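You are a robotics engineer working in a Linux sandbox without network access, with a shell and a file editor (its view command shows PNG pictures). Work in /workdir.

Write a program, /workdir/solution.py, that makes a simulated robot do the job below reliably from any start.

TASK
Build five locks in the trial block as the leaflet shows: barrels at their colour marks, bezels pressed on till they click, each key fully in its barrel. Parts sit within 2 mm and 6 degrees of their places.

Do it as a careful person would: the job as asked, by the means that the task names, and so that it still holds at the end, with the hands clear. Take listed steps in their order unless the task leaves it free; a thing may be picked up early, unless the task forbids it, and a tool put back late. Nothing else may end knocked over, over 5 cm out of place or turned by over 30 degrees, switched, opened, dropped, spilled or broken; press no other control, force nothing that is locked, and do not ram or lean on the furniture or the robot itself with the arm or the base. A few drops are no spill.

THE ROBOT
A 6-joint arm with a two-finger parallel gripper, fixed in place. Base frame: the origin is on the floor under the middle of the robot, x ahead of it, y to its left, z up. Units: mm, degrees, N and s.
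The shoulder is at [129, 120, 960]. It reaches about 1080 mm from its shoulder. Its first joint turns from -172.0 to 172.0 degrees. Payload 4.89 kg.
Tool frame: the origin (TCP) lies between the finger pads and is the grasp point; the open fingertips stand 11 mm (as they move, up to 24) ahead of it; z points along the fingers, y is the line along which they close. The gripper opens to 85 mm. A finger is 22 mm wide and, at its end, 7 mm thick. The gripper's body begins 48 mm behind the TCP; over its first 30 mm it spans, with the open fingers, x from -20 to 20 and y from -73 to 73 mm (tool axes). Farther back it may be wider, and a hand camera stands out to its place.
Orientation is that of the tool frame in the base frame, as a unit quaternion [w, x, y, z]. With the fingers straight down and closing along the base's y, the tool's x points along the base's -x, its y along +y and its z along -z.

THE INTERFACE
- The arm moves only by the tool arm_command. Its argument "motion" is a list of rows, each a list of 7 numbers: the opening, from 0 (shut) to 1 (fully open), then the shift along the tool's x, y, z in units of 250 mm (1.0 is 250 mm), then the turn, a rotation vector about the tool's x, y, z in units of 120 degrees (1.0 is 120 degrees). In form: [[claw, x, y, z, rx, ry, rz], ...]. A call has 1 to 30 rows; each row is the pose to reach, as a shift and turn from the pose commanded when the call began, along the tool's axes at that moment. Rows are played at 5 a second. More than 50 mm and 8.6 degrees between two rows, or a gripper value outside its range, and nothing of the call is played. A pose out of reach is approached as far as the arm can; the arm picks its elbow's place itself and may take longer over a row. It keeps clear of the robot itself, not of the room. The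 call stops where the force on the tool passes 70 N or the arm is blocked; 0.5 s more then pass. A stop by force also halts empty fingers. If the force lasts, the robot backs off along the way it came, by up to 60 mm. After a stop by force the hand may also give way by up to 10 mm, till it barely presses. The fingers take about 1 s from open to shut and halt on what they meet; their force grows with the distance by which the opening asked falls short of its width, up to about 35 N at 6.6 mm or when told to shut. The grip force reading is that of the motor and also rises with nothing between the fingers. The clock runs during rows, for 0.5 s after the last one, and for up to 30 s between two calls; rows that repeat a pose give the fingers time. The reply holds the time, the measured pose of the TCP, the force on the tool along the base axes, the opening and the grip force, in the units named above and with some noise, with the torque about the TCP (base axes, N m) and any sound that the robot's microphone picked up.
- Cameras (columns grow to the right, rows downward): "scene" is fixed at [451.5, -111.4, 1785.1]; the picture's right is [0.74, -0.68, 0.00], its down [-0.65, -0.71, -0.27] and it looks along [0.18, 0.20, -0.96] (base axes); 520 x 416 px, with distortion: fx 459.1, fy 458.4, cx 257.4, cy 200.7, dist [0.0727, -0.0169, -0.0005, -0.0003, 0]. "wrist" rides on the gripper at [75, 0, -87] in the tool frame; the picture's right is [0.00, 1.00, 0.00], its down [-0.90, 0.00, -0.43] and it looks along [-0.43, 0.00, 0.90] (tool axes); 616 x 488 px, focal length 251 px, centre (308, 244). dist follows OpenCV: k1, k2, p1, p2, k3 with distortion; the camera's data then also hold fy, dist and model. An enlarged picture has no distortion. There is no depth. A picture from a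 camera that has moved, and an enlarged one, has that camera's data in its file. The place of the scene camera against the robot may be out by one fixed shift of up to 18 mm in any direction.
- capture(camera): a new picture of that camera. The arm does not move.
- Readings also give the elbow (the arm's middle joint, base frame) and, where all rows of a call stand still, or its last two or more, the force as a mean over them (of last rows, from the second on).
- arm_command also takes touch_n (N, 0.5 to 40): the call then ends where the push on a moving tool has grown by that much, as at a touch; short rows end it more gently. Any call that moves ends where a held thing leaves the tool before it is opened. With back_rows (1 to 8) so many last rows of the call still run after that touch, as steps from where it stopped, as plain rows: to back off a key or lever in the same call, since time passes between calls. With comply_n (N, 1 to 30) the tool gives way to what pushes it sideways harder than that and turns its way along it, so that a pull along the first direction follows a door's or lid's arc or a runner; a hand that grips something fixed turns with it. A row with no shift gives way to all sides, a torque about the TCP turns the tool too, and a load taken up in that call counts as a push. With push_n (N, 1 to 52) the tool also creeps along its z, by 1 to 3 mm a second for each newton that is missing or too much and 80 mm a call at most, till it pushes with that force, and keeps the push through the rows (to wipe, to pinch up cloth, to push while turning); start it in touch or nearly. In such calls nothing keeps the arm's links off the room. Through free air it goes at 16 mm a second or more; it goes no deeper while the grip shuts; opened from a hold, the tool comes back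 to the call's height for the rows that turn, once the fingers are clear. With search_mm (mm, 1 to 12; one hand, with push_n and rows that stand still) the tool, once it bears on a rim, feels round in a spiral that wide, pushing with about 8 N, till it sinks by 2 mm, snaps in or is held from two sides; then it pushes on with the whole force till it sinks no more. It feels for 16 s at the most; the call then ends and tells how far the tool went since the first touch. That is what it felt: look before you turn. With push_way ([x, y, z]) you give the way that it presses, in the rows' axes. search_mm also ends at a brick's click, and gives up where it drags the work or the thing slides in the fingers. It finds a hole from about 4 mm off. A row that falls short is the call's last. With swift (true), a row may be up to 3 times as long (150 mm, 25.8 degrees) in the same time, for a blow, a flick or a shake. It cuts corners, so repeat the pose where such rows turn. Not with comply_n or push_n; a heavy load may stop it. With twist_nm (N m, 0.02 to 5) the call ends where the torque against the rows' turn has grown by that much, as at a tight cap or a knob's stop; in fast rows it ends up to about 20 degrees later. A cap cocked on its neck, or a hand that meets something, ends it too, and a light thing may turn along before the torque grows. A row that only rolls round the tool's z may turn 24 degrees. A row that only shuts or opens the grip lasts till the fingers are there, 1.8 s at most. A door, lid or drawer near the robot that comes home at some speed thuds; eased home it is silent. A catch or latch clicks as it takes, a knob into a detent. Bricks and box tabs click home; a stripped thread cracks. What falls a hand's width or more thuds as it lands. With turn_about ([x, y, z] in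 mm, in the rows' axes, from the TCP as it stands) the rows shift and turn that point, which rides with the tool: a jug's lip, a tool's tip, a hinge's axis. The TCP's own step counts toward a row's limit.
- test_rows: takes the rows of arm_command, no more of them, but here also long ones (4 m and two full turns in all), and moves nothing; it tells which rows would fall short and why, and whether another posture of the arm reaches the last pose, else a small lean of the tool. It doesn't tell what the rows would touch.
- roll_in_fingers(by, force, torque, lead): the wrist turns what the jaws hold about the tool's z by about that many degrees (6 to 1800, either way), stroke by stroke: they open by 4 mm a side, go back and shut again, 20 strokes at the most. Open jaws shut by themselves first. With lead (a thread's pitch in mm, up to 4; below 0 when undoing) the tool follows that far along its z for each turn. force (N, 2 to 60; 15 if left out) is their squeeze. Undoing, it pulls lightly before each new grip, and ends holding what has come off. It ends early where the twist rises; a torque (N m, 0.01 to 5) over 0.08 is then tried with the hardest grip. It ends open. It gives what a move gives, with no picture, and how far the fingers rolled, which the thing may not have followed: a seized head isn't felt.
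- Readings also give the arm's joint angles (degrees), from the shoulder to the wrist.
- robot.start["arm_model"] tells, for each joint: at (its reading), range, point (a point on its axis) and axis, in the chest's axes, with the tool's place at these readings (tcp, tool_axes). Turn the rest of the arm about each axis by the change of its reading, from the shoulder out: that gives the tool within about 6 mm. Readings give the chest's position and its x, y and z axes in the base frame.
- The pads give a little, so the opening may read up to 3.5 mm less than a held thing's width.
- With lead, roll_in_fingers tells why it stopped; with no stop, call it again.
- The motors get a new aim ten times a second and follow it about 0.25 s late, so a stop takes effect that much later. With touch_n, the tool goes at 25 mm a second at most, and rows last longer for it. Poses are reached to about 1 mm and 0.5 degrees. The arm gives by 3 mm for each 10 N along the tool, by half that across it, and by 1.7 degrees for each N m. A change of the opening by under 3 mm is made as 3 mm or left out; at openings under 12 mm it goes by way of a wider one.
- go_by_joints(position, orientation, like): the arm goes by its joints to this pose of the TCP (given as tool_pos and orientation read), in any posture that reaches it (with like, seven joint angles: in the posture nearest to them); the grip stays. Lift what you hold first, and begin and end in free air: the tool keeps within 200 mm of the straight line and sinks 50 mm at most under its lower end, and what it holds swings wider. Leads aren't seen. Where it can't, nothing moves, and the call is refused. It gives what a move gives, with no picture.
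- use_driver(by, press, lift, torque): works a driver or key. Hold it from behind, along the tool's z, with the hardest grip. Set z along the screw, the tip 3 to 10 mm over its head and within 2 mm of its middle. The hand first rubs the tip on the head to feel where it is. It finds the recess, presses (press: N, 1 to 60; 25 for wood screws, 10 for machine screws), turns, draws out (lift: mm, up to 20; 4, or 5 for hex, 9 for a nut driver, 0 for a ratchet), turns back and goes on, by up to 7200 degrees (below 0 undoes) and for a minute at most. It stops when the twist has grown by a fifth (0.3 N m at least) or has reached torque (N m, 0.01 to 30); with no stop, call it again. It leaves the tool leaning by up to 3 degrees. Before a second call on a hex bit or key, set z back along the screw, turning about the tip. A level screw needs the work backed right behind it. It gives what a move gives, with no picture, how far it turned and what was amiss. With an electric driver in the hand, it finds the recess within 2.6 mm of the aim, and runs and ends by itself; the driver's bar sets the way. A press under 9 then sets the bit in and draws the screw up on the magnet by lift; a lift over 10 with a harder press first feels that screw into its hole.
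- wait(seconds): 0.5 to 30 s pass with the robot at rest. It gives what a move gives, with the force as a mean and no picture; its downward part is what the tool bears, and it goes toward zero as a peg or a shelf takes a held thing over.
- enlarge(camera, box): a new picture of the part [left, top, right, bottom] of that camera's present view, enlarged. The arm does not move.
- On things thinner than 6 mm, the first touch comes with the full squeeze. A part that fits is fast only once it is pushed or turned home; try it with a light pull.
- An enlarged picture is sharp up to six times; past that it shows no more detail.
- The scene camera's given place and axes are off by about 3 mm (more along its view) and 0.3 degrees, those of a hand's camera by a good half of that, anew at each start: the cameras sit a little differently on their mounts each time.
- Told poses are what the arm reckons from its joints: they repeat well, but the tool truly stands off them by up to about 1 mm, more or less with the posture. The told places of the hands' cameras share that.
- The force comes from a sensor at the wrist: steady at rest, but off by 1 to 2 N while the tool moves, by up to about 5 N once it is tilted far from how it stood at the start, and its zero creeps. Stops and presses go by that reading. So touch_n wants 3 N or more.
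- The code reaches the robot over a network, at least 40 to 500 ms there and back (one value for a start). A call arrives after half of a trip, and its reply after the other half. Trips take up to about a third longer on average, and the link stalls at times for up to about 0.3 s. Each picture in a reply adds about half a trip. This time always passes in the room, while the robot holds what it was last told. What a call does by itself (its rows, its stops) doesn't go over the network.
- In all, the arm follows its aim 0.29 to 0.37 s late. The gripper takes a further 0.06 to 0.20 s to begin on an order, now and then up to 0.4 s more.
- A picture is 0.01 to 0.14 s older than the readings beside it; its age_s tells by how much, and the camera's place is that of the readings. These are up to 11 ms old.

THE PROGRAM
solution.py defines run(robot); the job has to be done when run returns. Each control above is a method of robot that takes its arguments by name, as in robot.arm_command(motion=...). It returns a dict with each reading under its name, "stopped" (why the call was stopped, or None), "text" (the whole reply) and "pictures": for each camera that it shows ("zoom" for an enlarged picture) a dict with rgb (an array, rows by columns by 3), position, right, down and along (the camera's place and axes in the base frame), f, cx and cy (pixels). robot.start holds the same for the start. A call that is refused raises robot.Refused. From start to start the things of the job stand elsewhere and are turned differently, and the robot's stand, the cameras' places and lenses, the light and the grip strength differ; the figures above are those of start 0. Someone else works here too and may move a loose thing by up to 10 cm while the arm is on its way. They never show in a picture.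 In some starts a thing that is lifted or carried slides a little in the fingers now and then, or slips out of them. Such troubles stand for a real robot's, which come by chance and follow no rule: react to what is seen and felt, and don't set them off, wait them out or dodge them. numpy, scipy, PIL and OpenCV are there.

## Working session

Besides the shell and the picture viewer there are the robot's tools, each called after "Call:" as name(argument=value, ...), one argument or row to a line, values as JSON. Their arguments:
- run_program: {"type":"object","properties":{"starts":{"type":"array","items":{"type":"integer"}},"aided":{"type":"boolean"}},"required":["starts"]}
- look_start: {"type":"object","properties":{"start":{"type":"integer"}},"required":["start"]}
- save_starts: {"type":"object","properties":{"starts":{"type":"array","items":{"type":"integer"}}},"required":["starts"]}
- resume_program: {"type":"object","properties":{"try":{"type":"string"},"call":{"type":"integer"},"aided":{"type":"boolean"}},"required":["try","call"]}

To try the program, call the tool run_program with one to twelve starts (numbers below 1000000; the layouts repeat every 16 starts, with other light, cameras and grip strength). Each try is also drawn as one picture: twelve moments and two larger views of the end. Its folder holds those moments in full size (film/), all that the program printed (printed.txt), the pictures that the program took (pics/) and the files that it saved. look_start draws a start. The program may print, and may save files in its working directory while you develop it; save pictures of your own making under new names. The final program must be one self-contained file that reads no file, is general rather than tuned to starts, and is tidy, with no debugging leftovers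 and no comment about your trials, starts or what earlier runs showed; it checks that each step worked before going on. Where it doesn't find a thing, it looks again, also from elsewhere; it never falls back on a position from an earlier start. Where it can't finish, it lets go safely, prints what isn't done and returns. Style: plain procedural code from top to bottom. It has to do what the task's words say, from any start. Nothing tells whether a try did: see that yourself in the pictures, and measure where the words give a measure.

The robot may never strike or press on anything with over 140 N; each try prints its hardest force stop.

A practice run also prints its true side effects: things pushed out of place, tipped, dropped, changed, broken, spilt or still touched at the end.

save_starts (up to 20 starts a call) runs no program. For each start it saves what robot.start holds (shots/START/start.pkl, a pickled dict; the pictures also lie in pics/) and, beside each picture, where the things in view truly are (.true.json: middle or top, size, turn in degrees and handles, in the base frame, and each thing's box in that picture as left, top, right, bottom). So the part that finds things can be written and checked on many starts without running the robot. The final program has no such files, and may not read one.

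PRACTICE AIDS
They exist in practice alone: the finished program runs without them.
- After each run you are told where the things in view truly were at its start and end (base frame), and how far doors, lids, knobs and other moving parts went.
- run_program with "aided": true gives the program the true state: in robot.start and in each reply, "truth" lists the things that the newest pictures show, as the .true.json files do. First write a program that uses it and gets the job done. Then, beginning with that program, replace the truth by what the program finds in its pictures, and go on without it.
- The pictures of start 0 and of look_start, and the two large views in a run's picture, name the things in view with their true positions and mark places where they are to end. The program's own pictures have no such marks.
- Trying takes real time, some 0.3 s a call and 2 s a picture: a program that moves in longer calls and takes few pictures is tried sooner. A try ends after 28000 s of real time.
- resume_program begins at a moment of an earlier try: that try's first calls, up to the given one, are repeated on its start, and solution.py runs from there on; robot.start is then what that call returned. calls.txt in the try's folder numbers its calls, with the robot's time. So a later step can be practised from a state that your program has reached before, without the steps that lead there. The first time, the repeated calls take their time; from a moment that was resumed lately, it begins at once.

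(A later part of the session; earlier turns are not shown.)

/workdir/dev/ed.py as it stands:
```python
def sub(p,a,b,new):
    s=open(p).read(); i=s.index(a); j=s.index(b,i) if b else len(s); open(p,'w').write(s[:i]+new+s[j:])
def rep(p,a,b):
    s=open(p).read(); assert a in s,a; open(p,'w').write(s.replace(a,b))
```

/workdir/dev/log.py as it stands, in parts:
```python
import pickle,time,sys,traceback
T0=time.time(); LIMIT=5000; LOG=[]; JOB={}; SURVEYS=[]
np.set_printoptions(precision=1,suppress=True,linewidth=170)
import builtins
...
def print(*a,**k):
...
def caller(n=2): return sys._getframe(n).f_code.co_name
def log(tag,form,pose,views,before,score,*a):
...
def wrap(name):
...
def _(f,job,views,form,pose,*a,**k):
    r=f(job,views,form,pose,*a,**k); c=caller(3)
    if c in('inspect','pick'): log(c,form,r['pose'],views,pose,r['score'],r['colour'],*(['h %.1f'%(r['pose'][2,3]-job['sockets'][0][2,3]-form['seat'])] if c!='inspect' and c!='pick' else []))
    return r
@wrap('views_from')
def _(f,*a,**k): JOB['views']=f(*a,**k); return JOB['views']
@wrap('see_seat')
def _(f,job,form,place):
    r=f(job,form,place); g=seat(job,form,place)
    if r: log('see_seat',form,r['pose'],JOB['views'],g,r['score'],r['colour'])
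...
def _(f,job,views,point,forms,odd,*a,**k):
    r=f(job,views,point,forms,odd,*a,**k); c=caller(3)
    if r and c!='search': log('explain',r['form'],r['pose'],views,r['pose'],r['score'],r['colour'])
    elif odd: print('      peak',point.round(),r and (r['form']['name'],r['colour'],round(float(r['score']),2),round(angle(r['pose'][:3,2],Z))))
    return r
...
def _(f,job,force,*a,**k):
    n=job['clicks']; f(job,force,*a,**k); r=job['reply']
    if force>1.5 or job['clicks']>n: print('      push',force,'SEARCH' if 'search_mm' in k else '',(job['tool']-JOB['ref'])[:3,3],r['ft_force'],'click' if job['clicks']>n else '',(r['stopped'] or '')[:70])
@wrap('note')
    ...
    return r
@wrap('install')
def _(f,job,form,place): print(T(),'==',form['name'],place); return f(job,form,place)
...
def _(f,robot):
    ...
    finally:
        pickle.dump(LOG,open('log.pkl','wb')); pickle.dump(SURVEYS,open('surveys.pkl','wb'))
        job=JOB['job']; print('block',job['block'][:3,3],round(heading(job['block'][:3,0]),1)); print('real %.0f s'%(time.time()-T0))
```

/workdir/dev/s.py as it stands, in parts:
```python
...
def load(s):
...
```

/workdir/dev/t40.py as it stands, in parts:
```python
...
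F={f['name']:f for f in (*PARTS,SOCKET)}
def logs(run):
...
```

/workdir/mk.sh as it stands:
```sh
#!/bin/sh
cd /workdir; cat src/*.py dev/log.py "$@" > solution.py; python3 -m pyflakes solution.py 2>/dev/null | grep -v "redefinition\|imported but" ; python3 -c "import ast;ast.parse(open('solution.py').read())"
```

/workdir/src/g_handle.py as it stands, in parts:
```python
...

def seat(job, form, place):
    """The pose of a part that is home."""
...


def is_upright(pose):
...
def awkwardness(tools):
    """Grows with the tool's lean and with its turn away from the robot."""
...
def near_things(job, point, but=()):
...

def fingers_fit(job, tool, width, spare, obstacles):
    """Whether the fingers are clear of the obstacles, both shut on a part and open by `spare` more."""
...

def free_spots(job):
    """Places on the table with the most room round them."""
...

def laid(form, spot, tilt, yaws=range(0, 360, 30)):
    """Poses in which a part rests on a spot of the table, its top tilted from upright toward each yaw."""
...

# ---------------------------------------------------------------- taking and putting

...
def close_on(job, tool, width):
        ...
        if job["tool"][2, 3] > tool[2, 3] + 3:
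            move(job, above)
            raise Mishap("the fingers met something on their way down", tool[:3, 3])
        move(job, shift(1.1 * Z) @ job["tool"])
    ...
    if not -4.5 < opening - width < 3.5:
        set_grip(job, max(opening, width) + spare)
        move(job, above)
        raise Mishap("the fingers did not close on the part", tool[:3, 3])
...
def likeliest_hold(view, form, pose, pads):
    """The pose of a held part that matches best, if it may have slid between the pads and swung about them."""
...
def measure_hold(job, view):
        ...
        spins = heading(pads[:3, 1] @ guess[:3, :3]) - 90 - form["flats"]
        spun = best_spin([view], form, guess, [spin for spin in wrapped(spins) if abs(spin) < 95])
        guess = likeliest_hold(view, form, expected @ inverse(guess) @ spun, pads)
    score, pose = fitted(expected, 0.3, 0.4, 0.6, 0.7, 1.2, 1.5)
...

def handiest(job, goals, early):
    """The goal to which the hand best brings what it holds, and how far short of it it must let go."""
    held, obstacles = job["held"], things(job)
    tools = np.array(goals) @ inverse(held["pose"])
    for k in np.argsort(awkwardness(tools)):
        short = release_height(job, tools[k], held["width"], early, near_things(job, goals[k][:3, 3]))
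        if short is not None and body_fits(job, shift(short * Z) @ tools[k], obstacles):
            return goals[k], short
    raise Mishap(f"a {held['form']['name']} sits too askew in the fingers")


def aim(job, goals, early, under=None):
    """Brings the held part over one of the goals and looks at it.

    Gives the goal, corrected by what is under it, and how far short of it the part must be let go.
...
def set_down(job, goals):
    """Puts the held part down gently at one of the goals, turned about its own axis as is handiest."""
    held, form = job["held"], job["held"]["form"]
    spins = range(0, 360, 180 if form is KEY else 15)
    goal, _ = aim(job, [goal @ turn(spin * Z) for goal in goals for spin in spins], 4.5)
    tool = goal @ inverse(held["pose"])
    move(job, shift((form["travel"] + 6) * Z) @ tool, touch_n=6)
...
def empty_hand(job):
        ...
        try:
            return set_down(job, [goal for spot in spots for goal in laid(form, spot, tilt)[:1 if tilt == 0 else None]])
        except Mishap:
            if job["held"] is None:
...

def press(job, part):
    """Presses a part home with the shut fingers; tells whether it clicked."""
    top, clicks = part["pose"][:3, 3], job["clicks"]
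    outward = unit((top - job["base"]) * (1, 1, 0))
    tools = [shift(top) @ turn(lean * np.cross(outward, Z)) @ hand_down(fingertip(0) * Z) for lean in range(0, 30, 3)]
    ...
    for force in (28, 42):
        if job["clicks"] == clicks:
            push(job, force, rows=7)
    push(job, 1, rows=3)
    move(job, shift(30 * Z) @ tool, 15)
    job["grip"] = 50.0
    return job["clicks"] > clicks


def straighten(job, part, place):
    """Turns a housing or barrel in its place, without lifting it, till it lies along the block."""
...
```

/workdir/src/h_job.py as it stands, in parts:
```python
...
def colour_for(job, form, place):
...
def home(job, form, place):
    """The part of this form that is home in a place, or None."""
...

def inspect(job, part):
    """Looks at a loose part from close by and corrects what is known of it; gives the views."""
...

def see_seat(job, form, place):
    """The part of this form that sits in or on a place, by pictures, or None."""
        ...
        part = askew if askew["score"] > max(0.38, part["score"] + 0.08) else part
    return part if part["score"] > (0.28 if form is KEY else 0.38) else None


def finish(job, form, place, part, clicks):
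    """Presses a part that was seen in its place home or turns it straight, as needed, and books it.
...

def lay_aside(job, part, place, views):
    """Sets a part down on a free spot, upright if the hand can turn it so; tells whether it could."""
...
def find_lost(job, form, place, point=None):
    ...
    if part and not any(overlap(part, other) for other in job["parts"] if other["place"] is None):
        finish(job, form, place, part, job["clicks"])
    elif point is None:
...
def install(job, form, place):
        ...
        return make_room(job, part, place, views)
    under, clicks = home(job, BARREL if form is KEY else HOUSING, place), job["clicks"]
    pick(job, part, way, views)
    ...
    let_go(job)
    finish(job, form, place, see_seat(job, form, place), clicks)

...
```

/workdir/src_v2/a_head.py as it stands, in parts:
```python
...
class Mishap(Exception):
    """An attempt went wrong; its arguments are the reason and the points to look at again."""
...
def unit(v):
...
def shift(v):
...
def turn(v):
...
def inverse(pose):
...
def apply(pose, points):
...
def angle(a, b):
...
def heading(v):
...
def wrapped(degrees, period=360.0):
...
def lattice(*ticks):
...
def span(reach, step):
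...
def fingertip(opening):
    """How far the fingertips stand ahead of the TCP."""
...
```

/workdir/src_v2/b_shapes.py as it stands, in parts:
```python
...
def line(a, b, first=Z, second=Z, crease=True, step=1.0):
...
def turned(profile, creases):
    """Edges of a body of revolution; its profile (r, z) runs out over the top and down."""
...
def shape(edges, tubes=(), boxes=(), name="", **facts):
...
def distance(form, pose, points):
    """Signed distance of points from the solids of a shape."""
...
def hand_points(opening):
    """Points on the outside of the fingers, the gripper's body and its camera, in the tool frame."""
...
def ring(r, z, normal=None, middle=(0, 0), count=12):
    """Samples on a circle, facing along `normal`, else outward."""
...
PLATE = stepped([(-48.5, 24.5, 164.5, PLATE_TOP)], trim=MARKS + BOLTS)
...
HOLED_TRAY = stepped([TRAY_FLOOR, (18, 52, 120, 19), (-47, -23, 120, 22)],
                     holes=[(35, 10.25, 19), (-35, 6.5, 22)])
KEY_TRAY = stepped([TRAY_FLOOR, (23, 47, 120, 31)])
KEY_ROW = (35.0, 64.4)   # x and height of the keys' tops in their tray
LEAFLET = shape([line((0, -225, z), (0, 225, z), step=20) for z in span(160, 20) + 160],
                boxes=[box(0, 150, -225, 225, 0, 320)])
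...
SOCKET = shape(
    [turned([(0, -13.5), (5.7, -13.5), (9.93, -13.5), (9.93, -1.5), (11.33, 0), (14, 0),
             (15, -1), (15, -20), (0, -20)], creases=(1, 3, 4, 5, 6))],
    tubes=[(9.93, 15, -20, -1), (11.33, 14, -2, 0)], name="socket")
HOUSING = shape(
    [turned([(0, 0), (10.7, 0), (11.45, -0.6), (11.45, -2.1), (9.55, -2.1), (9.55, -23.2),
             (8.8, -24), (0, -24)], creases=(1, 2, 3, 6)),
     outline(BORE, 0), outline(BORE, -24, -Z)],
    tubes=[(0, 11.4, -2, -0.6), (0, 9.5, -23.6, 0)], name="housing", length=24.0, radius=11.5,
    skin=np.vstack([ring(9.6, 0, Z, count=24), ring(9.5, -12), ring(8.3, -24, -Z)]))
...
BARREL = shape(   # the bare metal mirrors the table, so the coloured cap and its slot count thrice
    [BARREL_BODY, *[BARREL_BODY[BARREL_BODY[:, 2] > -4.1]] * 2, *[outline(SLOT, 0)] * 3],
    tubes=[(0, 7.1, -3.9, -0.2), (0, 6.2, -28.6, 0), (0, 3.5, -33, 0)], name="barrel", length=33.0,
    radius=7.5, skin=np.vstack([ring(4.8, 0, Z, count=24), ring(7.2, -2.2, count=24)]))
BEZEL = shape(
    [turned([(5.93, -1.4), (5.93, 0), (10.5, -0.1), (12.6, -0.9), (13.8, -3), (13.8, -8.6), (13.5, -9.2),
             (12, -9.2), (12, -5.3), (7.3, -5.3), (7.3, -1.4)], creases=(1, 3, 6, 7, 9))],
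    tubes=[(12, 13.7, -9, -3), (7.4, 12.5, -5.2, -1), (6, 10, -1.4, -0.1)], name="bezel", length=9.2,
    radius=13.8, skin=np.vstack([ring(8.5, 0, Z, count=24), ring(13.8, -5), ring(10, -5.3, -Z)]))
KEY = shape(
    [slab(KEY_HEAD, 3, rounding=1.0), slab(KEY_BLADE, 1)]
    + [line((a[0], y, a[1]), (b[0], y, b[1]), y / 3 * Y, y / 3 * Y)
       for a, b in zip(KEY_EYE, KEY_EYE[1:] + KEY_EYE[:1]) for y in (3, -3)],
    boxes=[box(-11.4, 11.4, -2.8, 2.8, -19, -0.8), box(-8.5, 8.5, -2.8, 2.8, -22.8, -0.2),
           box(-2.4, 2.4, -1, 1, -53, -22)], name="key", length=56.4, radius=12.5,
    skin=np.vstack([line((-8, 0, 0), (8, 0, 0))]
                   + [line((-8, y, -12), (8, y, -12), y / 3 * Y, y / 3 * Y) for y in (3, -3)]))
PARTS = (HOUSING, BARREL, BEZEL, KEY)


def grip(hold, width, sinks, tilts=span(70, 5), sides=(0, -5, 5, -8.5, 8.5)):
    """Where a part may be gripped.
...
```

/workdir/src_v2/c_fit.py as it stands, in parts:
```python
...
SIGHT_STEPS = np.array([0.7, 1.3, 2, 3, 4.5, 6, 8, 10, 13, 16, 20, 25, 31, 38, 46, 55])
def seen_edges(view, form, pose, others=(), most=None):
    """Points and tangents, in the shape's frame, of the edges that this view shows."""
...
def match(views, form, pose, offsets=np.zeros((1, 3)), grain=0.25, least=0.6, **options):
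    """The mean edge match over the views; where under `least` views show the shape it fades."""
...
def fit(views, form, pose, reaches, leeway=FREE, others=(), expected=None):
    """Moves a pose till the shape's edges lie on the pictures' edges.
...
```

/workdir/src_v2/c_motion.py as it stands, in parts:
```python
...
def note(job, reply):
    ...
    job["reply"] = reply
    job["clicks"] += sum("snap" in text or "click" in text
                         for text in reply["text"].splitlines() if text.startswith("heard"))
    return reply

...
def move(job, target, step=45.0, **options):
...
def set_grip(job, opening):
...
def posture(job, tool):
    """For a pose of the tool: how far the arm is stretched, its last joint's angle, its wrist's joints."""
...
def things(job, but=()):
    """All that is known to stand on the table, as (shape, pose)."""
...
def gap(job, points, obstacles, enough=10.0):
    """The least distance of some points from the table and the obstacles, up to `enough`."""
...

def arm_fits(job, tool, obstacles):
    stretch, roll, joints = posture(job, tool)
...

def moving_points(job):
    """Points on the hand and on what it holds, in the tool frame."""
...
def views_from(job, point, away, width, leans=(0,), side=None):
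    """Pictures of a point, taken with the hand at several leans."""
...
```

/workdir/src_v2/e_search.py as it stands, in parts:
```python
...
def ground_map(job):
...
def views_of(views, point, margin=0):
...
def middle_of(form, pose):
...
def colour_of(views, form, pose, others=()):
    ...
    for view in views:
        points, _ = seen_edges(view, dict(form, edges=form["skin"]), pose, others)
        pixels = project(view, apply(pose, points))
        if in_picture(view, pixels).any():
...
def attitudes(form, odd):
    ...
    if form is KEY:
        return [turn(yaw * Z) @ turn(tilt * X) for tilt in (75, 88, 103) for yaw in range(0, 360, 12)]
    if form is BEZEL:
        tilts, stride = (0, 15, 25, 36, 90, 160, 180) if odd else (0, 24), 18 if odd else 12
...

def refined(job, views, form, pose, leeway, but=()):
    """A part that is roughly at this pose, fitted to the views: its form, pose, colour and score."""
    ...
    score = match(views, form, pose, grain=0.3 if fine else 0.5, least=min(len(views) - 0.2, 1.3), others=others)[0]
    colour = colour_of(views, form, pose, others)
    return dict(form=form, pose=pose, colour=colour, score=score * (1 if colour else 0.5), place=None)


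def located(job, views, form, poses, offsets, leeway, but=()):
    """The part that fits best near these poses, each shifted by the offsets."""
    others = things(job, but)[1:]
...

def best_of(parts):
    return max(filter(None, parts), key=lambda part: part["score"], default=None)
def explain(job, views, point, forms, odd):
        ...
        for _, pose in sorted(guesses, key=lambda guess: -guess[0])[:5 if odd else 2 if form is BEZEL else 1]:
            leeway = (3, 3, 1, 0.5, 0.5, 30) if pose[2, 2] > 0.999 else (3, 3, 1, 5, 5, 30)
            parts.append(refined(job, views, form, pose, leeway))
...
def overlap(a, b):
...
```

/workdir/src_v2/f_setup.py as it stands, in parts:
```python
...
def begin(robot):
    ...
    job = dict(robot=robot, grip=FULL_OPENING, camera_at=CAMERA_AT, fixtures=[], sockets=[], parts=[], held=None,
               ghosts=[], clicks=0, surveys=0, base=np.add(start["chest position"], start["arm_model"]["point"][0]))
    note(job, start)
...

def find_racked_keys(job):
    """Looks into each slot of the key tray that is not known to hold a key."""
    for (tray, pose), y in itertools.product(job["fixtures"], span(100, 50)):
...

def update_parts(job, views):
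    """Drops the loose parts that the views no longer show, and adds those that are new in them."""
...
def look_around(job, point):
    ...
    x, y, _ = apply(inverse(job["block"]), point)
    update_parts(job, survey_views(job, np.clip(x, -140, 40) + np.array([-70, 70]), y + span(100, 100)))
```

```bash
cd /workdir && python3 - <<'E'
exec(open('dev/ed.py').read())
sub('src/b_shapes.py','BEZEL = shape(','KEY = shape(','''BEZEL = shape(
    [turned([(5.93, -1.4), (5.93, 0), (10.5, -0.1), (12.6, -0.9), (13.8, -3), (13.8, -8.6), (13.5, -9.2),
             (13.1, -9.9), (12.6, -9.9), (11.75, -9), (11.75, -5.9), (7.8, -5.9), (7.8, -1.4), (5.93, -1.4),
             (5.93, 0)], creases=(1, 3, 6, 8, 9, 10, 11))],
    tubes=[(12.7, 13.7, -9, -3), (11.9, 13, -8.9, -3), (7.9, 12.5, -5.8, -1), (6, 10, -1.3, -0.1)],
    name="bezel", length=9.9, radius=13.8,
    skin=np.vstack([ring(8.5, 0, Z, count=24), ring(13.8, -5), ring(10, -5.9, -Z)]))
''')
E
cat > dev/t42.py <<'E'
exec(open('/workdir/dev/t40.py').read().split("if __name__")[0])
res={}
for run in sorted(glob.glob('runs/02[01]_*')):
    L,get=logs(run); n=0
    for k,l in enumerate(L):
        if l[1]!='bezel' or l[0] not in('inspect','pick','held','see_seat') or l[2][2,2]<.99: continue
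        down=bool(run[-3:] in('100','107') and l[0] in('inspect','pick') and abs(l[2][1,3]-255)<45)
        key=(l[0],down)
        if (l[0]=='see_seat' and l[5]<.66) or (run[-3:] in('100','107') and not down) or (k%2 and not down): continue
        tag,f,p,vs=get(k); lw=(1,1,1,.7,.7,5)
        a=fit(vs,BEZEL,p,(.9,.7,.5,.35),lw); flip=fit(vs,BEZEL,p@shift(-9.9*Z)@turn(180*X),(1.2,.9,.7,.5,.35),lw)
        res.setdefault(key,[]).append([l[5],match(vs,BEZEL,a,grain=.3)[0],(a-p)[2,3],np.hypot(*(a-p)[:2,3]),match(vs,BEZEL,flip,grain=.3)[0]])
for key,r in sorted(res.items()):
    r=np.array(r); print(key,len(r),r.mean(0),'| flip-up',np.percentile(r[:,4]-r[:,1],[0,10,50,90,100]))
E
python3 dev/t42.py
```

```text
('held', False) 24 [0.55 0.53 0.16 0.12 0.26] | flip-up [-0.36 -0.33 -0.24 -0.21 -0.19]
('inspect', False) 23 [ 0.75  0.71 -0.25  0.03  0.44] | flip-up [-0.33 -0.32 -0.28 -0.19 -0.14]
('inspect', True) 24 [0.79 0.77 0.36 0.09 0.78] | flip-up [-0.06 -0.04  0.01  0.07  0.16]
('pick', False) 22 [0.7  0.71 0.22 0.23 0.38] | flip-up [-0.39 -0.38 -0.34 -0.25 -0.21]
('pick', True) 24 [0.67 0.66 0.35 0.05 0.75] | flip-up [0.02 0.04 0.1  0.12 0.12]
('see_seat', False) 46 [0.82 0.8  0.04 0.02 0.46] | flip-up [-0.4  -0.37 -0.33 -0.3  -0.25]
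```

```bash
cd /workdir && python3 - <<'E'
exec(open('dev/ed.py').read())
rep('src/e_search.py','def refined(','''def seen_through(views, form, pose, others):
    """How well the pictures show those edges of other things that a part at this pose would hide."""
    total, count = 0.0, 0
    for view, (other, place) in itertools.product(views, others):
        points = apply(place, other["edges"][:, :3])
        near = np.linalg.norm(points - pose[:3, 3], axis=1) < 70
        rays = points[near, None] + SIGHT_STEPS[:, None] * unit(view["at"] - points[near])[:, None]
        hidden = dict(other, edges=other["edges"][near][(distance(form, pose, rays) < -0.5).any(1)])
        share = len(seen_edges(view, hidden, place, others)[0])
        total, count = total + share * match([view], hidden, place, others=others)[0], count + share
    return total / max(count, 40 * len(views))


def refined(''')
E
cat > dev/t43.py <<'E'
exec(open('/workdir/dev/t40.py').read().split("if __name__")[0])
res={}
for run in sorted(glob.glob('runs/021_*'))+['runs/020_start56']:
    L,get=logs(run); out=[]
    for k,l in enumerate(L):
        if l[0]!='see_seat' or l[1]=='key' and k%3: continue
        tag,f,p,vs=get(k); others={}
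        for m in L[:k]:
            if m[0]=='see_seat' and np.linalg.norm((m[2]-p)[:2,3])<8 and [x['name'] for x in PARTS].index(m[1])<PARTS.index(f): others[m[1]]=(F[m[1]],m[2])
        h=others.get('housing',(f,p))[1]; others=list(others.values())+[(SOCKET,shift(h[:3,3]-9.1*Z))]
        t=time.time(); s=seen_through(vs,f,p,others); res.setdefault(l[1],[]).append((l[5],s,time.time()-t))
        if l[1]=='bezel' and l[5]<.66: print(run[-3:],k,'%.2f through %.2f'%(l[5],s))
for k,r in res.items():
    r=np.array(r); r=r[r[:,0]>.66]; print(k,len(r),np.percentile(r[:,1],[0,50,90,100]),r[:,2].mean())
E
python3 dev/t43.py
```

```text
101 52 0.47 through 0.76
101 54 0.46 through 0.61
101 56 0.45 through 0.61
108 141 0.58 through 0.70
t98 67 0.55 through 0.70
t98 73 0.47 through 0.66
t98 75 0.51 through 0.71
t98 77 0.52 through 0.62
housing 35 [0.05 0.14 0.29 0.33] 0.026119511468069893
barrel 34 [-0.01  0.01  0.13  0.22] 0.04030576874228085
bezel 58 [0.1  0.23 0.28 0.3 ] 0.09050961609544425
key 7 [-0.15 -0.11 -0.06 -0.04] 0.13621538025992258
```

```bash
cd /workdir && python3 - <<'E'
exec(open('dev/ed.py').read())
b,c,e,f,g,h=['src/'+n+'.py' for n in('b_shapes','c_motion','e_search','f_setup','g_handle','h_job')]
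# shapes
sub(b,'def grip(',None,'''def grip(hold, width, sinks, tilts=span(70, 5), sides=(0, -5, 5, -8.5, 8.5), lengthwise=False):
    """Where a part may be gripped.

    hold: how far under its top. width: what lies between the pads. sinks: how far the fingertips
    may reach past the hold. tilts: of the tool about the line along which it closes. sides: how
    far the pads may sit off their middle. lengthwise: with one pad on each end of the part.
    """
    return dict(hold=hold, width=width, sinks=sinks, tilts=tilts, sides=sides, lengthwise=lengthwise)


def end_grip(form, sinks):
    return grip(form["length"] / 2, form["length"], sinks, span(180, 5), lengthwise=True)


# seat: the height of a part's top over the socket's when it is home. travel: how far it goes in.
# proud: how far short of home it stays till it is pressed. guided: how far short it may be let
# go. flats: the turns about its axis at which it lies squarely between the pads. The first grip
# takes a part home, the others serve to lay it aside.
FROM_BELOW = np.r_[-180:-84:5, 85:180:5]
HOUSING.update(seat=9.1, travel=15.0, proud=0.0, guided=10.0, flats=np.arange(22.5, 360, 45),
               grips=[grip(1.2, 22.9, (5.5, 3.5)), grip(17, 19.1, (4, 1), FROM_BELOW, (0,)),
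                      end_grip(HOUSING, (7, 4))])
BARREL.update(seat=13.0, travel=29.0, proud=0.0, guided=17.0, flats=np.arange(11.25, 360, 22.5),
              grips=[grip(2.3, 14.5, (3.5, 2)), grip(18, 12.4, (4, 1), FROM_BELOW, (0,)),
                     end_grip(BARREL, (4.5, 2.5))])
BEZEL.update(seat=14.9, travel=6.2, proud=1.3, guided=1.6, flats=np.arange(0, 360, 15),
             grips=[grip(5.3, 27.6, (2.2, 1), span(180, 5)), grip(7.3, 27.6, (2.2, 1), FROM_BELOW)])
KEY.update(seat=40.1, travel=29.4, proud=0.0, guided=22.0, flats=(90, 270),
           grips=[grip(11, 24.0, (7, 4, 1.8, 0.3), span(120, 5)), end_grip(KEY, (4, 1.8, 0.3))])
''')
rep(b,'''                   + [line((-8, y, -12), (8, y, -12), y / 3 * Y, y / 3 * Y) for y in (3, -3)]))''',
'''                   + [line((-8, y, -12), (8, y, -12), y / 3 * Y, y / 3 * Y) for y in (3, -3)]
                   + [line((x, 0, -6), (x, 0, -16), x / 12 * X, x / 12 * X) for x in (12, -12)]))''')
# motion
sub(c,'    job["clicks"] +=','    return reply','''    heard = " ".join(text for text in reply["text"].splitlines() if text.startswith("heard"))
    if job["sockets"] and ("snap" in heard or "click" in heard):
        tip = apply(job["tool"], fingertip(reply["opening"]) * Z)
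        job["clicked"].add(int(np.argmin([np.linalg.norm(pose[:3, 3] - tip) for pose in job["sockets"]])))
''')
sub(c,'def arm_fits','def moving_points','''def arm_fits(job, tool, obstacles, slack=0.0):
    stretch, roll, joints = posture(job, tool)
    return (0.4 < stretch < 0.98 + 0.01 * slack and abs(roll) < 165 + 5 * slack
            and gap(job, joints, obstacles, 70) > 62 - 3 * slack)


''')
rep(f,'ghosts=[], clicks=0,','ghosts=[], missed=[], clicked=set(),')
rep(f,'''    update_parts(job, survey_views(job, np.clip(x, -140, 40) + np.array([-70, 70]), y + span(100, 100)))''',
'''    views = survey_views(job, np.clip(x, -140, 40) + np.array([-70, 70]), y + span(100, 100))
    find_racked_keys(job, views)
    update_parts(job, views)''')
rep(f,'    find_racked_keys(job)\n','    find_racked_keys(job, views)\n')
sub(f,'def find_racked_keys','def update_parts','''def find_racked_keys(job, views):
    """Looks closely at each slot of the key tray that is in the views and not known to hold a key."""
    for (tray, pose), y in itertools.product(job["fixtures"], span(100, 50)):
        slot = dict(form=KEY, pose=pose @ shift((KEY_ROW[0], y, KEY_ROW[1])) @ turn(90 * Z))
        if (tray is KEY_TRAY and KEY in lacking(job) and views_of(views, slot["pose"][:3, 3], margin=-200)
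                and not any(overlap(slot, part) for part in job["parts"])):
            close = views_from(job, slot["pose"][:3, 3], 200, 120, (20,))
            offsets = lattice(span(4, 0.5), span(4, 0.5), [0])
            key = located(job, close, KEY, [slot["pose"]], offsets, (1, 1, 0.5, 2, 2, 2)) if close else None
            if key and key["colour"] and key["score"] > 0.3:
                job["parts"].append(key)


''')
# search
rep(e,'''        points, _ = seen_edges(view, dict(form, edges=form["skin"]), pose, others)
''','''        facing = (unit(apply(inverse(pose), view["at"]) - form["skin"][:, :3]) * form["skin"][:, 6:9]).sum(1)
        points, _ = seen_edges(view, dict(form, edges=form["skin"][facing > 0.5 * facing.max()]), pose, others)
''')
rep(e,'''        return [turn(yaw * Z) @ turn(tilt * X) for tilt in (75, 88, 103) for yaw in range(0, 360, 12)]
''','''        return [turn(yaw * Z) @ turn(tilt * X) @ turn(roll * Z) for yaw in range(0, 360, 12)
                for tilt, roll in ((88, 0), (72, 0), (106, 0), (88, 90), (95, 35), (95, -35))]
''')
rep(e,'''    colour = colour_of(views, form, pose, others)
    return dict(form=form, pose=pose, colour=colour, score=score * (1 if colour else 0.5), place=None)
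''','''    colour = colour_of(views, form, pose, others)
    if score > 0.25:
        behind = [thing for thing in others if thing[0] is not HOLED_TRAY]
        score *= np.interp(seen_through(views, form, pose, behind), (0.35, 0.65), (1, 0.3))
    return dict(form=form, pose=pose, colour=colour, score=score * (1 if colour else 0.5), place=None)
''')
rep(e,'def best_of(','''def wiggled(job, views, part):
    """A part that leans on something, fitted anew from the attitudes round its own."""
    middle = shift(middle_of(part["form"], part["pose"]))
    poses = [middle @ turn(by) @ inverse(middle) @ part["pose"] for by in lattice(*[span(22, 11)] * 3)]
    return located(job, views, part["form"], poses, lattice(span(4, 1), span(4, 1), span(4, 2)), (2, 2, 2, 6, 6, 6))


def best_of(''')
rep(e,'''else (3, 3, 1, 5, 5, 30)''','''else (3, 3, 1.5, 8, 8, 30)''')
# planner
sub(g,'def fingers_fit','def free_spots','''def fingers_fit(job, tool, width, spare, obstacles, slack=0.0):
    """Whether the fingers are clear of the obstacles, both shut on a part and open by `spare` more."""
    points = np.vstack([hand_points(width), hand_points(width + spare)])
    return gap(job, apply(tool, points[points[:, 2] >= -35]), obstacles, 1) > 0.9 - 0.4 * slack


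def body_fits(job, tool, obstacles, slack=0.0):
    """Whether the gripper's body and the arm can come down to this pose."""
    points = hand_points(40)
    return (arm_fits(job, tool, obstacles, slack) and arm_fits(job, shift(70 * Z) @ tool, [], slack)
            and gap(job, apply(tool, points[points[:, 2] < -35]), obstacles, 8) > 6 - 2 * slack)


def release_heights(job, tool, width, most, obstacles, slack=0.0):
    """How far short of its goal a part may be let go for the fingers to stay clear, the least first."""
    return (short for short in (0, 1.5, 3, 4.5, 6, 9, 12, 15, 18)
            if short <= most and fingers_fit(job, shift(short * Z) @ tool, width, 7, obstacles, slack))


def closing_turns(part, how):
    """Turns of the part's frame that bring its y onto a line along which to close, with their costs."""
    form, pose = part["form"], part["pose"]
    if how["lengthwise"]:
        return [(3, turn(90 * X)), (3, turn(-90 * X))]
    if form is KEY or abs(pose[2, 2]) > 0.995:
        corners = [(4, turn((spin + 22.5) * Z)) for spin in form["flats"] if form is HOUSING]
        return [(0, turn(spin * Z)) for spin in form["flats"]] + corners
    return [(0, turn((heading(pose[2, :3]) + spin + back) * Z)) for spin in span(24, 12) for back in (0, 180)]


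def grasps(job, part, grips):
    """The ways to come at a part from above, the handiest first, as (cost, grip, the hand at its hold)."""
    options = []
    for rank, how in enumerate(grips):
        for (cost, closing), tilt in itertools.product(closing_turns(part, how), how["tilts"]):
            hand = shift(-how["hold"] * Z) @ closing @ turn((180 + tilt) * Y)
            tool = part["pose"] @ hand
            if tool[2, 2] < -0.55 and abs(tool[2, 1]) < 0.45:
                misses = sum(np.linalg.norm(miss[:3, 3] - tool[:3, 3]) < 30 and angle(miss[:3, 1], tool[:3, 1]) < 20
                             and angle(miss[:3, 2], tool[:3, 2]) < 12 for miss in job["missed"])
                options.append((cost + awkwardness(tool) + 10 * abs(tool[2, 1]) + 3 * rank + 4 * misses, how, hand))
    return sorted(options, key=lambda option: option[0])


def plan(job, part, goals, grips, early=0.0):
    """The best way to take a part to one of the goals, or None. It may be let go `early` mm short."""
    everything, goals, best = things(job, [part]), np.array(goals), dict(cost=np.inf)
    here, there = (near_things(job, pose[:3, 3], [part]) for pose in (part["pose"], goals[0]))
    for cost, how, hand in grasps(job, part, grips):
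        width, ends = how["width"], goals @ hand
        costs = cost + 1.3 * awkwardness(ends) + 10 * np.abs(ends[:, 2, 1])
        costs[(ends[:, 2, 2] > -0.3) | (np.abs(ends[:, 2, 1]) > 0.1)] = np.inf
        reach = hand @ shift(-fingertip(width) * Z)
        if costs.min() >= best["cost"] or not body_fits(job, part["pose"] @ reach, everything):
            continue
        k = next((k for k in np.argsort(costs) if costs[k] < best["cost"]
                  and body_fits(job, shift(early / 2 * Z) @ goals[k] @ reach, everything)), None)
        for (rank, sink), side in itertools.product(enumerate(how["sinks"]), () if k is None else how["sides"]):
            total, grasp = costs[k] + 1.5 * rank + abs(side) / 4, reach @ shift((side, 0, sink))
            tool = part["pose"] @ grasp
            if total > best["cost"] or not fingers_fit(job, tool, width, 5, here):
                continue
            short = next(release_heights(job, goals[k] @ grasp, width, early, there), np.inf)
            spare = next(spare for spare in (15, 11, 8, 5) if fingers_fit(job, tool, width, spare, here))
            total += (15 - spare) / 3 + short / 6
            if (total < best["cost"] and body_fits(job, tool, everything, slack=0.5)
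                    and body_fits(job, shift(max(short, early / 2) * Z) @ goals[k] @ grasp, everything, slack=0.5)):
                best = dict(cost=total, grasp=grasp, width=width, spare=max(spare - 3, 5), goal=goals[k])
    return best if "grasp" in best else None


''')
sub(g,'def laid(','# ---------------------------------------------------------------- taking','''def spun(form, pose):
    """A pose in all the turns about the part's own axis in which it rests alike."""
    return [pose @ turn(spin * Z) for spin in range(0, 360, 180 if form is KEY else 6)]


def laid(form, spot, tilt, yaw=0):
    """The pose in which a part rests on a spot of the table, its top tilted from upright toward a yaw."""
    pose = turn(yaw * Z) @ turn(tilt * Y) @ turn(90 * Z) @ shift(form["length"] / 2 * Z)
    return shift(spot - apply(pose, form["hull"])[:, 2].min() * Z) @ pose


def seats(job, form, place):
    """The poses to which a part may be lowered in its place."""
    pose = shift(form["proud"] * Z) @ seat(job, form, place)
    return spun(form, pose) if form is BEZEL else [pose, pose @ turn(180 * Z)]


def way_home(job, part, place):
    """The best way to take a part straight to its place, or None."""
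    form = part["form"]
    if form is HOUSING and part["pose"][2, 2] < 0.8:
        return None     # held aslant by its thin flange, it would jam in the socket
    return plan(job, part, seats(job, form, place), form["grips"][:1], form["guided"] - 1.6)


def way_upright(job, part, spots):
    """The best way to stand a part on one of these spots, or None."""
    form = part["form"]
    ways = (plan(job, part, spun(form, laid(form, spot, 0)), form["grips"][:2]) for spot in spots if form is not KEY)
    return next(filter(None, ways), None)


def way_lying(job, part, spots, place):
    """A way to lay a part on one of these spots, if possible so that it can be taken on from there."""
    form, any_way = part["form"], None
    for yaw, spot in itertools.product((90, -90, 45, -45, 135, -135, 180), spots):
        there = dict(part, pose=laid(form, spot, 88, yaw))
        onward = way_home(job, there, place) or way_upright(job, there, spots)
        way = (onward or not any_way) and plan(job, part, spun(form, there["pose"]), form["grips"])
        if way and onward:
            return way
        any_way = any_way or way or None
    return any_way


''')
sub(g,'def handiest','def aim(','''def handiest(job, goals, early):
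    """The goal to which the hand best brings what it holds, and how far short of it it must let go."""
    held, obstacles = job["held"], things(job)
    tools = np.array(goals) @ inverse(held["pose"])
    for k in np.argsort(awkwardness(tools) + 10 * np.abs(tools[:, 2, 1])):
        if tools[k][2, 2] < -0.25 and abs(tools[k][2, 1]) < 0.3:
            near = near_things(job, goals[k][:3, 3])
            for short in release_heights(job, tools[k], held["width"], early, near, slack=1):
                if body_fits(job, shift(short * Z) @ tools[k], obstacles, slack=1):
                    return goals[k], short
    raise Mishap(f"a {held['form']['name']} sits too askew in the fingers")


''')
rep(g,'''    spins = range(0, 360, 180 if form is KEY else 15)
    goal, _ = aim(job, [goal @ turn(spin * Z) for goal in goals for spin in spins], 4.5)
''','''    goal, _ = aim(job, [pose for goal in goals for pose in spun(form, goal)], 4.5)
''')
rep(g,'''            return set_down(job, [goal for spot in spots for goal in laid(form, spot, tilt)[:1 if tilt == 0 else None]])
''','''            yaws = range(0, 360, 30) if tilt else [0]
            return set_down(job, [laid(form, spot, tilt, yaw) for spot in spots for yaw in yaws])
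''')
rep(g,'''        spun = best_spin([view], form, guess, [spin for spin in wrapped(spins) if abs(spin) < 95])
        guess = likeliest_hold(view, form, expected @ inverse(guess) @ spun, pads)''','''        rolled = best_spin([view], form, guess, [spin for spin in wrapped(spins) if abs(spin) < 95])
        guess = likeliest_hold(view, form, expected @ inverse(guess) @ rolled, pads)''')
rep(g,'''            move(job, above)
            raise Mishap("the fingers met''','''            job["missed"].append(tool)
            move(job, above)
            raise Mishap("the fingers met''')
rep(g,'''        set_grip(job, max(opening, width) + spare)
''','''        job["missed"].append(tool)
        set_grip(job, max(opening, width) + spare)
''')
sub(g,'def press(','    outward =','''def press(job, part, place):
    """Presses a part home with the shut fingers, till it clicks."""
    top = part["pose"][:3, 3]
''')
rep(g,'''        if job["clicks"] == clicks:
''','''        if force == 28 or place not in job["clicked"]:
''')
rep(g,'''    job["grip"] = 50.0
    return job["clicks"] > clicks
''','''    job["grip"] = 50.0
''')
# job
sub(h,'def inspect','def see_seat','''def right_side_up(job, views, bezel):
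    """Tells a flat bezel's top from its underside, which shows the same rings and more."""
    over = bezel["pose"] @ shift(-BEZEL["length"] * Z) @ turn(180 * X)
    other = refined(job, views, BEZEL, over, (2, 2, 1, 1, 1, 10))
    return max((bezel, other), key=lambda part: part["score"] - 0.05 * part["pose"][2, 2])


def inspect(job, part):
    """Looks at a loose part from close by and corrects what is known of it; gives the views."""
    form, colour, pose = part["form"], part["colour"], part["pose"]
    point, upright = middle_of(form, pose), is_upright(pose)
    views = views_from(job, point, 200, 120, (25, 0))
    forget(job, part)
    if not views:
        raise Mishap(f"a {form['name']} lies where the camera cannot get to")
    leeway = (2, 2, 0.3, 0.3, 0.3, 10) if upright else (2, 2, 1, 5, 5, 10)
    seen = best_of([refined(job, views, form, pose, leeway),
                    located(job, views, form, [pose], lattice(span(9, 0.6), span(9, 0.6), [0]), leeway)])
    if not upright or seen["score"] < (0.4 if form is KEY else 0.55) or seen["colour"] != colour:
        seen = best_of([refined(job, views, form, seen["pose"], (2, 2, 1, 3, 3, 10)),
                        explain(job, views, point, [form], odd=True)])
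    if seen["score"] < 0.55:
        seen = best_of([seen, wiggled(job, views, seen)])
        other = explain(job, views, point, [f for f in PARTS if f is not form], odd=True)
        seen = other if other and other["score"] > max(0.5, seen["score"] + 0.12) else seen
    if seen["score"] < 0.3 or not seen["colour"]:
        job["ghosts"].append(point)
        raise Mishap(f"no {form['name']} is found where one was seen", point)
    part.update(right_side_up(job, views, seen) if seen["form"] is BEZEL else seen)
    job["parts"].append(part)
    if seen["form"] is not form or seen["colour"] != colour:
        raise Mishap(f"what seemed a {colour} {form['name']} is a {seen['colour']} {seen['form']['name']}")
    if form is BARREL and abs(seen["pose"][2, 2]) < 0.7:    # its slot shows only from the cap's side
        views += views_from(job, point, 200, 120, (35,), side=seen["pose"][:3, 2])
        part["pose"] = refined(job, views, form, seen["pose"], (1, 1, 1, 3, 3, 10), [part])["pose"]
    return views


''')
rep(h,'''    return part if part["score"] > (0.28 if form is KEY else 0.38) else None
''','''    if part["score"] < (0.28 if form is KEY else 0.38):
        return None
    return right_side_up(job, views, part) if form is BEZEL else part
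''')
sub(h,'def finish','def lay_aside','''def finish(job, form, place, part):
    """Presses a part that was seen in its place home or turns it straight, as needed, and books it."""
    goal, colour, snaps = seat(job, form, place), colour_for(job, form, place), form in (BEZEL, KEY)
    for attempt in range(5):
        clicked = snaps and place in job["clicked"]
        if clicked and (part is None or part["score"] < 0.45):
            part = dict(form=form, pose=goal, colour=colour, score=0.45, place=None)
        if part is None:
            raise Mishap(f"no {form['name']} is seen in its place", goal[:3, 3])
        error = inverse(goal) @ part["pose"]
        if np.hypot(*error[:2, 3]) > 2 or not is_upright(error) or part["colour"] != colour:
            break
        if snaps and attempt < 2 and (not clicked or error[2, 3] > 1.6):
            press(job, part, place)
        elif not clicked and error[2, 3] > (0.8 if snaps else 1.6):
            break
        else:
            part["pose"] = goal @ shift(error[:3, 3] * (1, 1, 0)) @ turn(heading(error[:3, 0]) * Z)
            if form is BEZEL or attempt == 4 or abs(wrapped(heading(error[:3, 0]), 180)) < 3 + attempt / 2:
                part["place"] = place
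                job["clicked"].discard(place)
                break
            straighten(job, part, place)
        part = see_seat(job, form, place)
    job["parts"].append(part)


''')
rep(h,'finish(job, form, place, part, job["clicks"])','finish(job, form, place, part)')
rep(h,'''    under, clicks = home(job, BARREL if form is KEY else HOUSING, place), job["clicks"]''','''    under = home(job, BARREL if form is KEY else HOUSING, place)''')
rep(h,'see_seat(job, form, place), clicks)','see_seat(job, form, place))')
rep('dev/log.py',"n=job['clicks']; f(job","n=len(job['clicked']); f(job")
rep('dev/log.py',"if force>1.5 or job['clicks']>n:","if force>1.5 or len(job['clicked'])>n:")
rep('dev/log.py',"'click' if job['clicks']>n","'click' if len(job['clicked'])>n")
rep('dev/log.py',"""    if c in('inspect','pick'): log(""","""    if c in('inspect','pick','right_side_up'): log(""")
rep('dev/log.py',"if c!='inspect' and c!='pick' else []","if 0 else []")
rep('dev/log.py',"""@wrap('install')""","""@wrap('inspect')
def _(f,job,part):
    STATES.append((len(LOG),pickle.dumps(({k:v for k,v in job.items() if k not in('robot','reply')},part))))
    b=part['pose']; v=f(job,part); log('INSPECTED',part['form'],part['pose'],v,b,part['score'],part['colour']); return v
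@wrap('install')""")
rep('dev/log.py',"SURVEYS=[]\n","SURVEYS=[]; STATES=[]\n")
rep('dev/log.py',"pickle.dump(LOG,","pickle.dump(STATES,open('states.pkl','wb')); pickle.dump(LOG,")
rep('dev/log.py',"if c in('inspect','pick','right_side_up')","if c in('pick',)")
rep('dev/log.py',"""@wrap('views_from')
def _(f,*a,**k): JOB['views']=f(*a,**k); return JOB['views']""","""@wrap('views_from')
def _(f,job,point,*a,**k):
    JOB['views']=f(job,point,*a,**k)
    if caller(3)=='inspect': LOG.append(('views','key',shift(point),[dict(v,fields={},rgb=cv2.imencode('.jpg',v['rgb'],[1,96])[1]) for v in JOB['views']],shift(point),0))
    return JOB['views']""")
rep('dev/log.py',"    if r and c!='search': log(","    if r and c not in('search','inspect','see_seat'): log(")
rep('dev/log.py',"    elif odd: print(","    elif odd and c=='search': print(")
E
./mk.sh; grep -n "clicks" src/*.py dev/log.py; cat > dev/t27.py <<'E'
exec(open('/workdir/dev/lib.py').read())
F={f['name']:f for f in PARTS}
def fix(job):
    for p in job['parts']: p['form']=F[p['form']['name']]
    job['leaflet']=LEAFLET,job['leaflet'][1]
    job['fixtures']=[(min((PLATE,HOLED_TRAY,KEY_TRAY),key=lambda g:abs(len(g['edges'])-len(f['edges']))),p) for f,p in job['fixtures']]
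    job.setdefault('missed',[]); job['ground']=ground_map(job)
    return job
def state(run,k=0):
    st,V=pickle.load(open(run+'/surveys.pkl','rb'))[k]
    for v in V: v['rgb']=cv2.imdecode(v['rgb'],1)
    return fix(pickle.loads(st)),V
def showway(part,r):
    if not r: return 'NONE'
    p,g=part['pose']@r['grasp'],r['goal']@r['grasp']
    return 'c%.0f w%.0f sp%d pick %.0f/%.0f put %.0f/%.0f'%(r['cost'],r['width'],r['spare'],angle(p[:3,2],-Z),wrapped(heading(p[:3,1])-90),angle(g[:3,2],-Z),wrapped(heading(g[:3,1])-90))
def chain(job,part,place):
    t=time.time(); out=[]; job['parts'].append(part)
    for k in range(4):
        w=way_home(job,part,place); tag='HOME '
        if not w:
            spots=list(free_spots(job)); w=way_upright(job,part,spots); tag='UP '
        if not w: w=way_lying(job,part,spots,place); tag='LIE '
        out.append(tag+showway(part,w))
        if not w: break
        forget(job,part); job['held']=dict(part,pose=inverse(w['grasp']),width=w['width'])
        try: handiest(job,seats(job,part['form'],place) if tag=='HOME ' else spun(part['form'],w['goal']),part['form']['guided']-1.6 if tag=='HOME ' else 4.5)
        except Mishap: out.append('ASKEW!')
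        job['held']=None; job['parts'].append(part)
        if tag=='HOME ': break
        part['pose']=w['goal']
    forget(job,part)
    return ' > '.join(out)+' %.1fs'%(time.time()-t)
if __name__=='__main__':
    job,V=state(sys.argv[1]); update_parts(job,V)
    job['parts']=[p for p in job['parts'] if p['form'] in (KEY,BEZEL)]
    spot=list(free_spots(job))[1]; print(spot)
    for form,tilt in ((KEY,88),(HOUSING,87),(BARREL,88),(BEZEL,180),(BEZEL,90),(HOUSING,180),(BARREL,180)):
        for yaw in (0,90,180,250) if tilt<100 else (0,):
            pose=laid(form,spot,tilt,yaw)
            print(form['name'],tilt,yaw,chain(job,dict(form=form,pose=pose,place=None,colour='grey'),0))
    for yaw in (0,90,200):
        pose=shift(9.5*Z)@laid(KEY,spot,88,yaw)@turn(90*Z); print('edge key',chain(job,dict(form=KEY,pose=pose,place=None,colour='grey'),0))
E
python3 dev/t27.py runs/021_start108
```

```text
src/g_handle.py:335:    """Presses a part home with the shut fingers, till it clicks."""
[864.75 199.26 739.93]
key 88 0 LIE c5 w24 sp12 pick 2/0 put 2/90 > HOME c24 w24 sp12 pick 43/90 put 45/-0 0.3s
key 88 90 HOME c24 w24 sp12 pick 43/90 put 45/-0 0.1s
key 88 180 HOME c28 w24 sp12 pick 43/0 put 45/180 0.1s
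key 88 250 HOME c26 w24 sp12 pick 33/-110 put 55/-0 0.1s
housing 87 0 LIE c5 w19 sp12 pick 3/0 put 2/90 > UP c18 w23 sp12 pick 48/90 put 40/-0 > HOME c3 w23 sp12 pick 15/22 put 15/22 1.5s
housing 87 90 UP c18 w23 sp12 pick 47/90 put 40/-0 > HOME c3 w23 sp12 pick 15/22 put 15/22 0.6s
housing 87 180 UP c17 w23 sp12 pick 47/0 put 40/-18 > HOME c3 w23 sp12 pick 15/4 put 15/22 0.3s
housing 87 250 UP c19 w23 sp12 pick 37/70 put 50/66 > HOME c4 w23 sp12 pick 15/44 put 15/-23 0.6s
barrel 88 0 LIE c5 w12 sp12 pick 2/0 put 2/90 > HOME c20 w14 sp12 pick 48/90 put 40/-0 0.4s
barrel 88 90 HOME c21 w14 sp12 pick 43/90 put 45/-0 0.2s
barrel 88 180 HOME c25 w14 sp12 pick 43/0 put 45/180 0.2s
barrel 88 250 HOME c22 w14 sp12 pick 33/-110 put 55/-0 0.2s
bezel 180 0 LIE c25 w28 sp12 pick 45/0 put 47/-90 > HOME c28 w28 sp12 pick 40/89 put 55/-0 5.1s
bezel 90 0 LIE c1 w28 sp12 pick 0/0 put 2/90 > HOME c17 w28 sp12 pick 48/90 put 40/-0 0.5s
bezel 90 90 HOME c18 w28 sp12 pick 50/90 put 40/-0 0.2s
bezel 90 180 HOME c18 w28 sp12 pick 45/0 put 45/96 0.1s
bezel 90 250 HOME c19 w28 sp12 pick 40/-110 put 50/-6 0.2s
housing 180 0 LIE c23 w19 sp12 pick 50/-22 put 42/90 > UP c19 w23 sp12 pick 38/-90 put 50/0 > HOME c3 w23 sp12 pick 15/-2 put 15/22 3.7s
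barrel 180 0 LIE NONE 8.9s
edge key LIE NONE 1.8s
edge key LIE NONE 1.1s
edge key LIE NONE 1.8s
```

```bash
cd /workdir && python3 - <<'E'
exec(open('dev/ed.py').read())
b,g='src/b_shapes.py','src/g_handle.py'
rep(b,'grip(18, 12.4, (4, 1), FROM_BELOW, (0,))','grip(18, 12.4, (4, 1), FROM_BELOW)')
rep(b,'grip(17, 19.1, (4, 1), FROM_BELOW, (0,))','grip(17, 19.1, (4, 1), FROM_BELOW)')
rep(b,', sides=(0, -5, 5, -8.5, 8.5), lengthwise',', lengthwise')
rep(b,'tilts=tilts, sides=sides, ','tilts=tilts, ')
rep(b,'''    may reach past the hold. tilts: of the tool about the line along which it closes. sides: how
    far the pads may sit off their middle. lengthwise: with one pad on each end of the part.
''','''    may reach past the hold. tilts: of the tool about the line along which it closes. lengthwise:
    with one pad on each end of the part.
''')
rep(g,'() if k is None else how["sides"]','() if k is None else PAD_OFFSETS')
rep(g,'def seat(job','PAD_OFFSETS = (0, -5, 5, -8.5, 8.5)     # how far from the pads\' middle a part may be gripped\nLAY_SHORT = 4.5                         # how far over the table a lying part may be let go\n\n\ndef seat(job')
rep(g,'spun(form, there["pose"]), form["grips"])','spun(form, there["pose"]), form["grips"], LAY_SHORT)')
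rep(g,'for pose in spun(form, goal)], 4.5)','for pose in spun(form, goal)], LAY_SHORT)')
E
python3 dev/t27.py runs/021_start108 | tail -12;  python3 dev/t27.py runs/021_start100 | grep -v "^key\|^housing 87"
```

```text
barrel 88 180 HOME c25 w14 sp12 pick 43/0 put 45/180 0.1s
barrel 88 250 HOME c22 w14 sp12 pick 33/-110 put 55/-0 0.1s
bezel 180 0 LIE c21 w28 sp12 pick 45/0 put 47/-90 > HOME c28 w28 sp12 pick 40/89 put 55/-0 3.1s
bezel 90 0 LIE c1 w28 sp12 pick 0/0 put 2/90 > HOME c17 w28 sp12 pick 48/90 put 40/-0 0.5s
bezel 90 90 HOME c18 w28 sp12 pick 50/90 put 40/-0 0.2s
bezel 90 180 HOME c18 w28 sp12 pick 45/0 put 45/96 0.1s
bezel 90 250 HOME c19 w28 sp12 pick 40/-110 put 50/-6 0.2s
housing 180 0 LIE c24 w19 sp12 pick 50/22 put 42/-90 > UP c18 w23 sp12 pick 48/90 put 40/0 > HOME c3 w23 sp12 pick 15/-5 put 15/-23 1.1s
barrel 180 0 LIE c24 w12 sp12 pick 50/11 put 42/-90 > LIE c6 w12 sp12 pick 2/-90 put 2/-90 > HOME c20 w14 sp12 pick 48/90 put 40/-12 2.2s
edge key LIE NONE 1.8s
edge key LIE NONE 1.1s
edge key LIE NONE 1.7s
[795.55 179.99 739.93]
barrel 88 0 LIE c5 w12 sp12 pick 2/0 put 2/90 > HOME c20 w14 sp12 pick 48/90 put 40/0 1.6s
barrel 88 90 HOME c20 w14 sp12 pick 48/90 put 40/0 0.1s
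barrel 88 180 HOME c26 w14 sp12 pick 43/0 put 45/-180 0.1s
barrel 88 250 UP c20 w14 sp12 pick 38/70 put 50/-12 > HOME c0 w14 sp12 pick 0/-1 put 0/11 0.5s
bezel 180 0 LIE c21 w28 sp12 pick 45/0 put 47/90 > HOME c18 w28 sp12 pick 43/-90 put 45/-42 6.0s
bezel 90 0 HOME c24 w28 sp12 pick 32/0 put 60/-42 0.3s
bezel 90 90 HOME c18 w28 sp12 pick 50/90 put 40/0 0.3s
bezel 90 180 HOME c17 w28 sp12 pick 45/0 put 45/48 0.1s
bezel 90 250 HOME c18 w28 sp12 pick 45/70 put 45/48 0.2s
housing 180 0 LIE c23 w19 sp12 pick 50/-22 put 42/-90 > UP c18 w23 sp12 pick 48/90 put 40/0 > HOME c0 w23 sp12 pick 0/-2 put 0/23 1.2s
barrel 180 0 LIE c24 w12 sp12 pick 50/-11 put 42/90 > UP c20 w14 sp12 pick 38/-90 put 50/0 > HOME c0 w14 sp12 pick 0/-1 put 0/11 3.7s
edge key LIE NONE 2.1s
edge key LIE NONE 1.3s
edge key LIE NONE 2.2s
```

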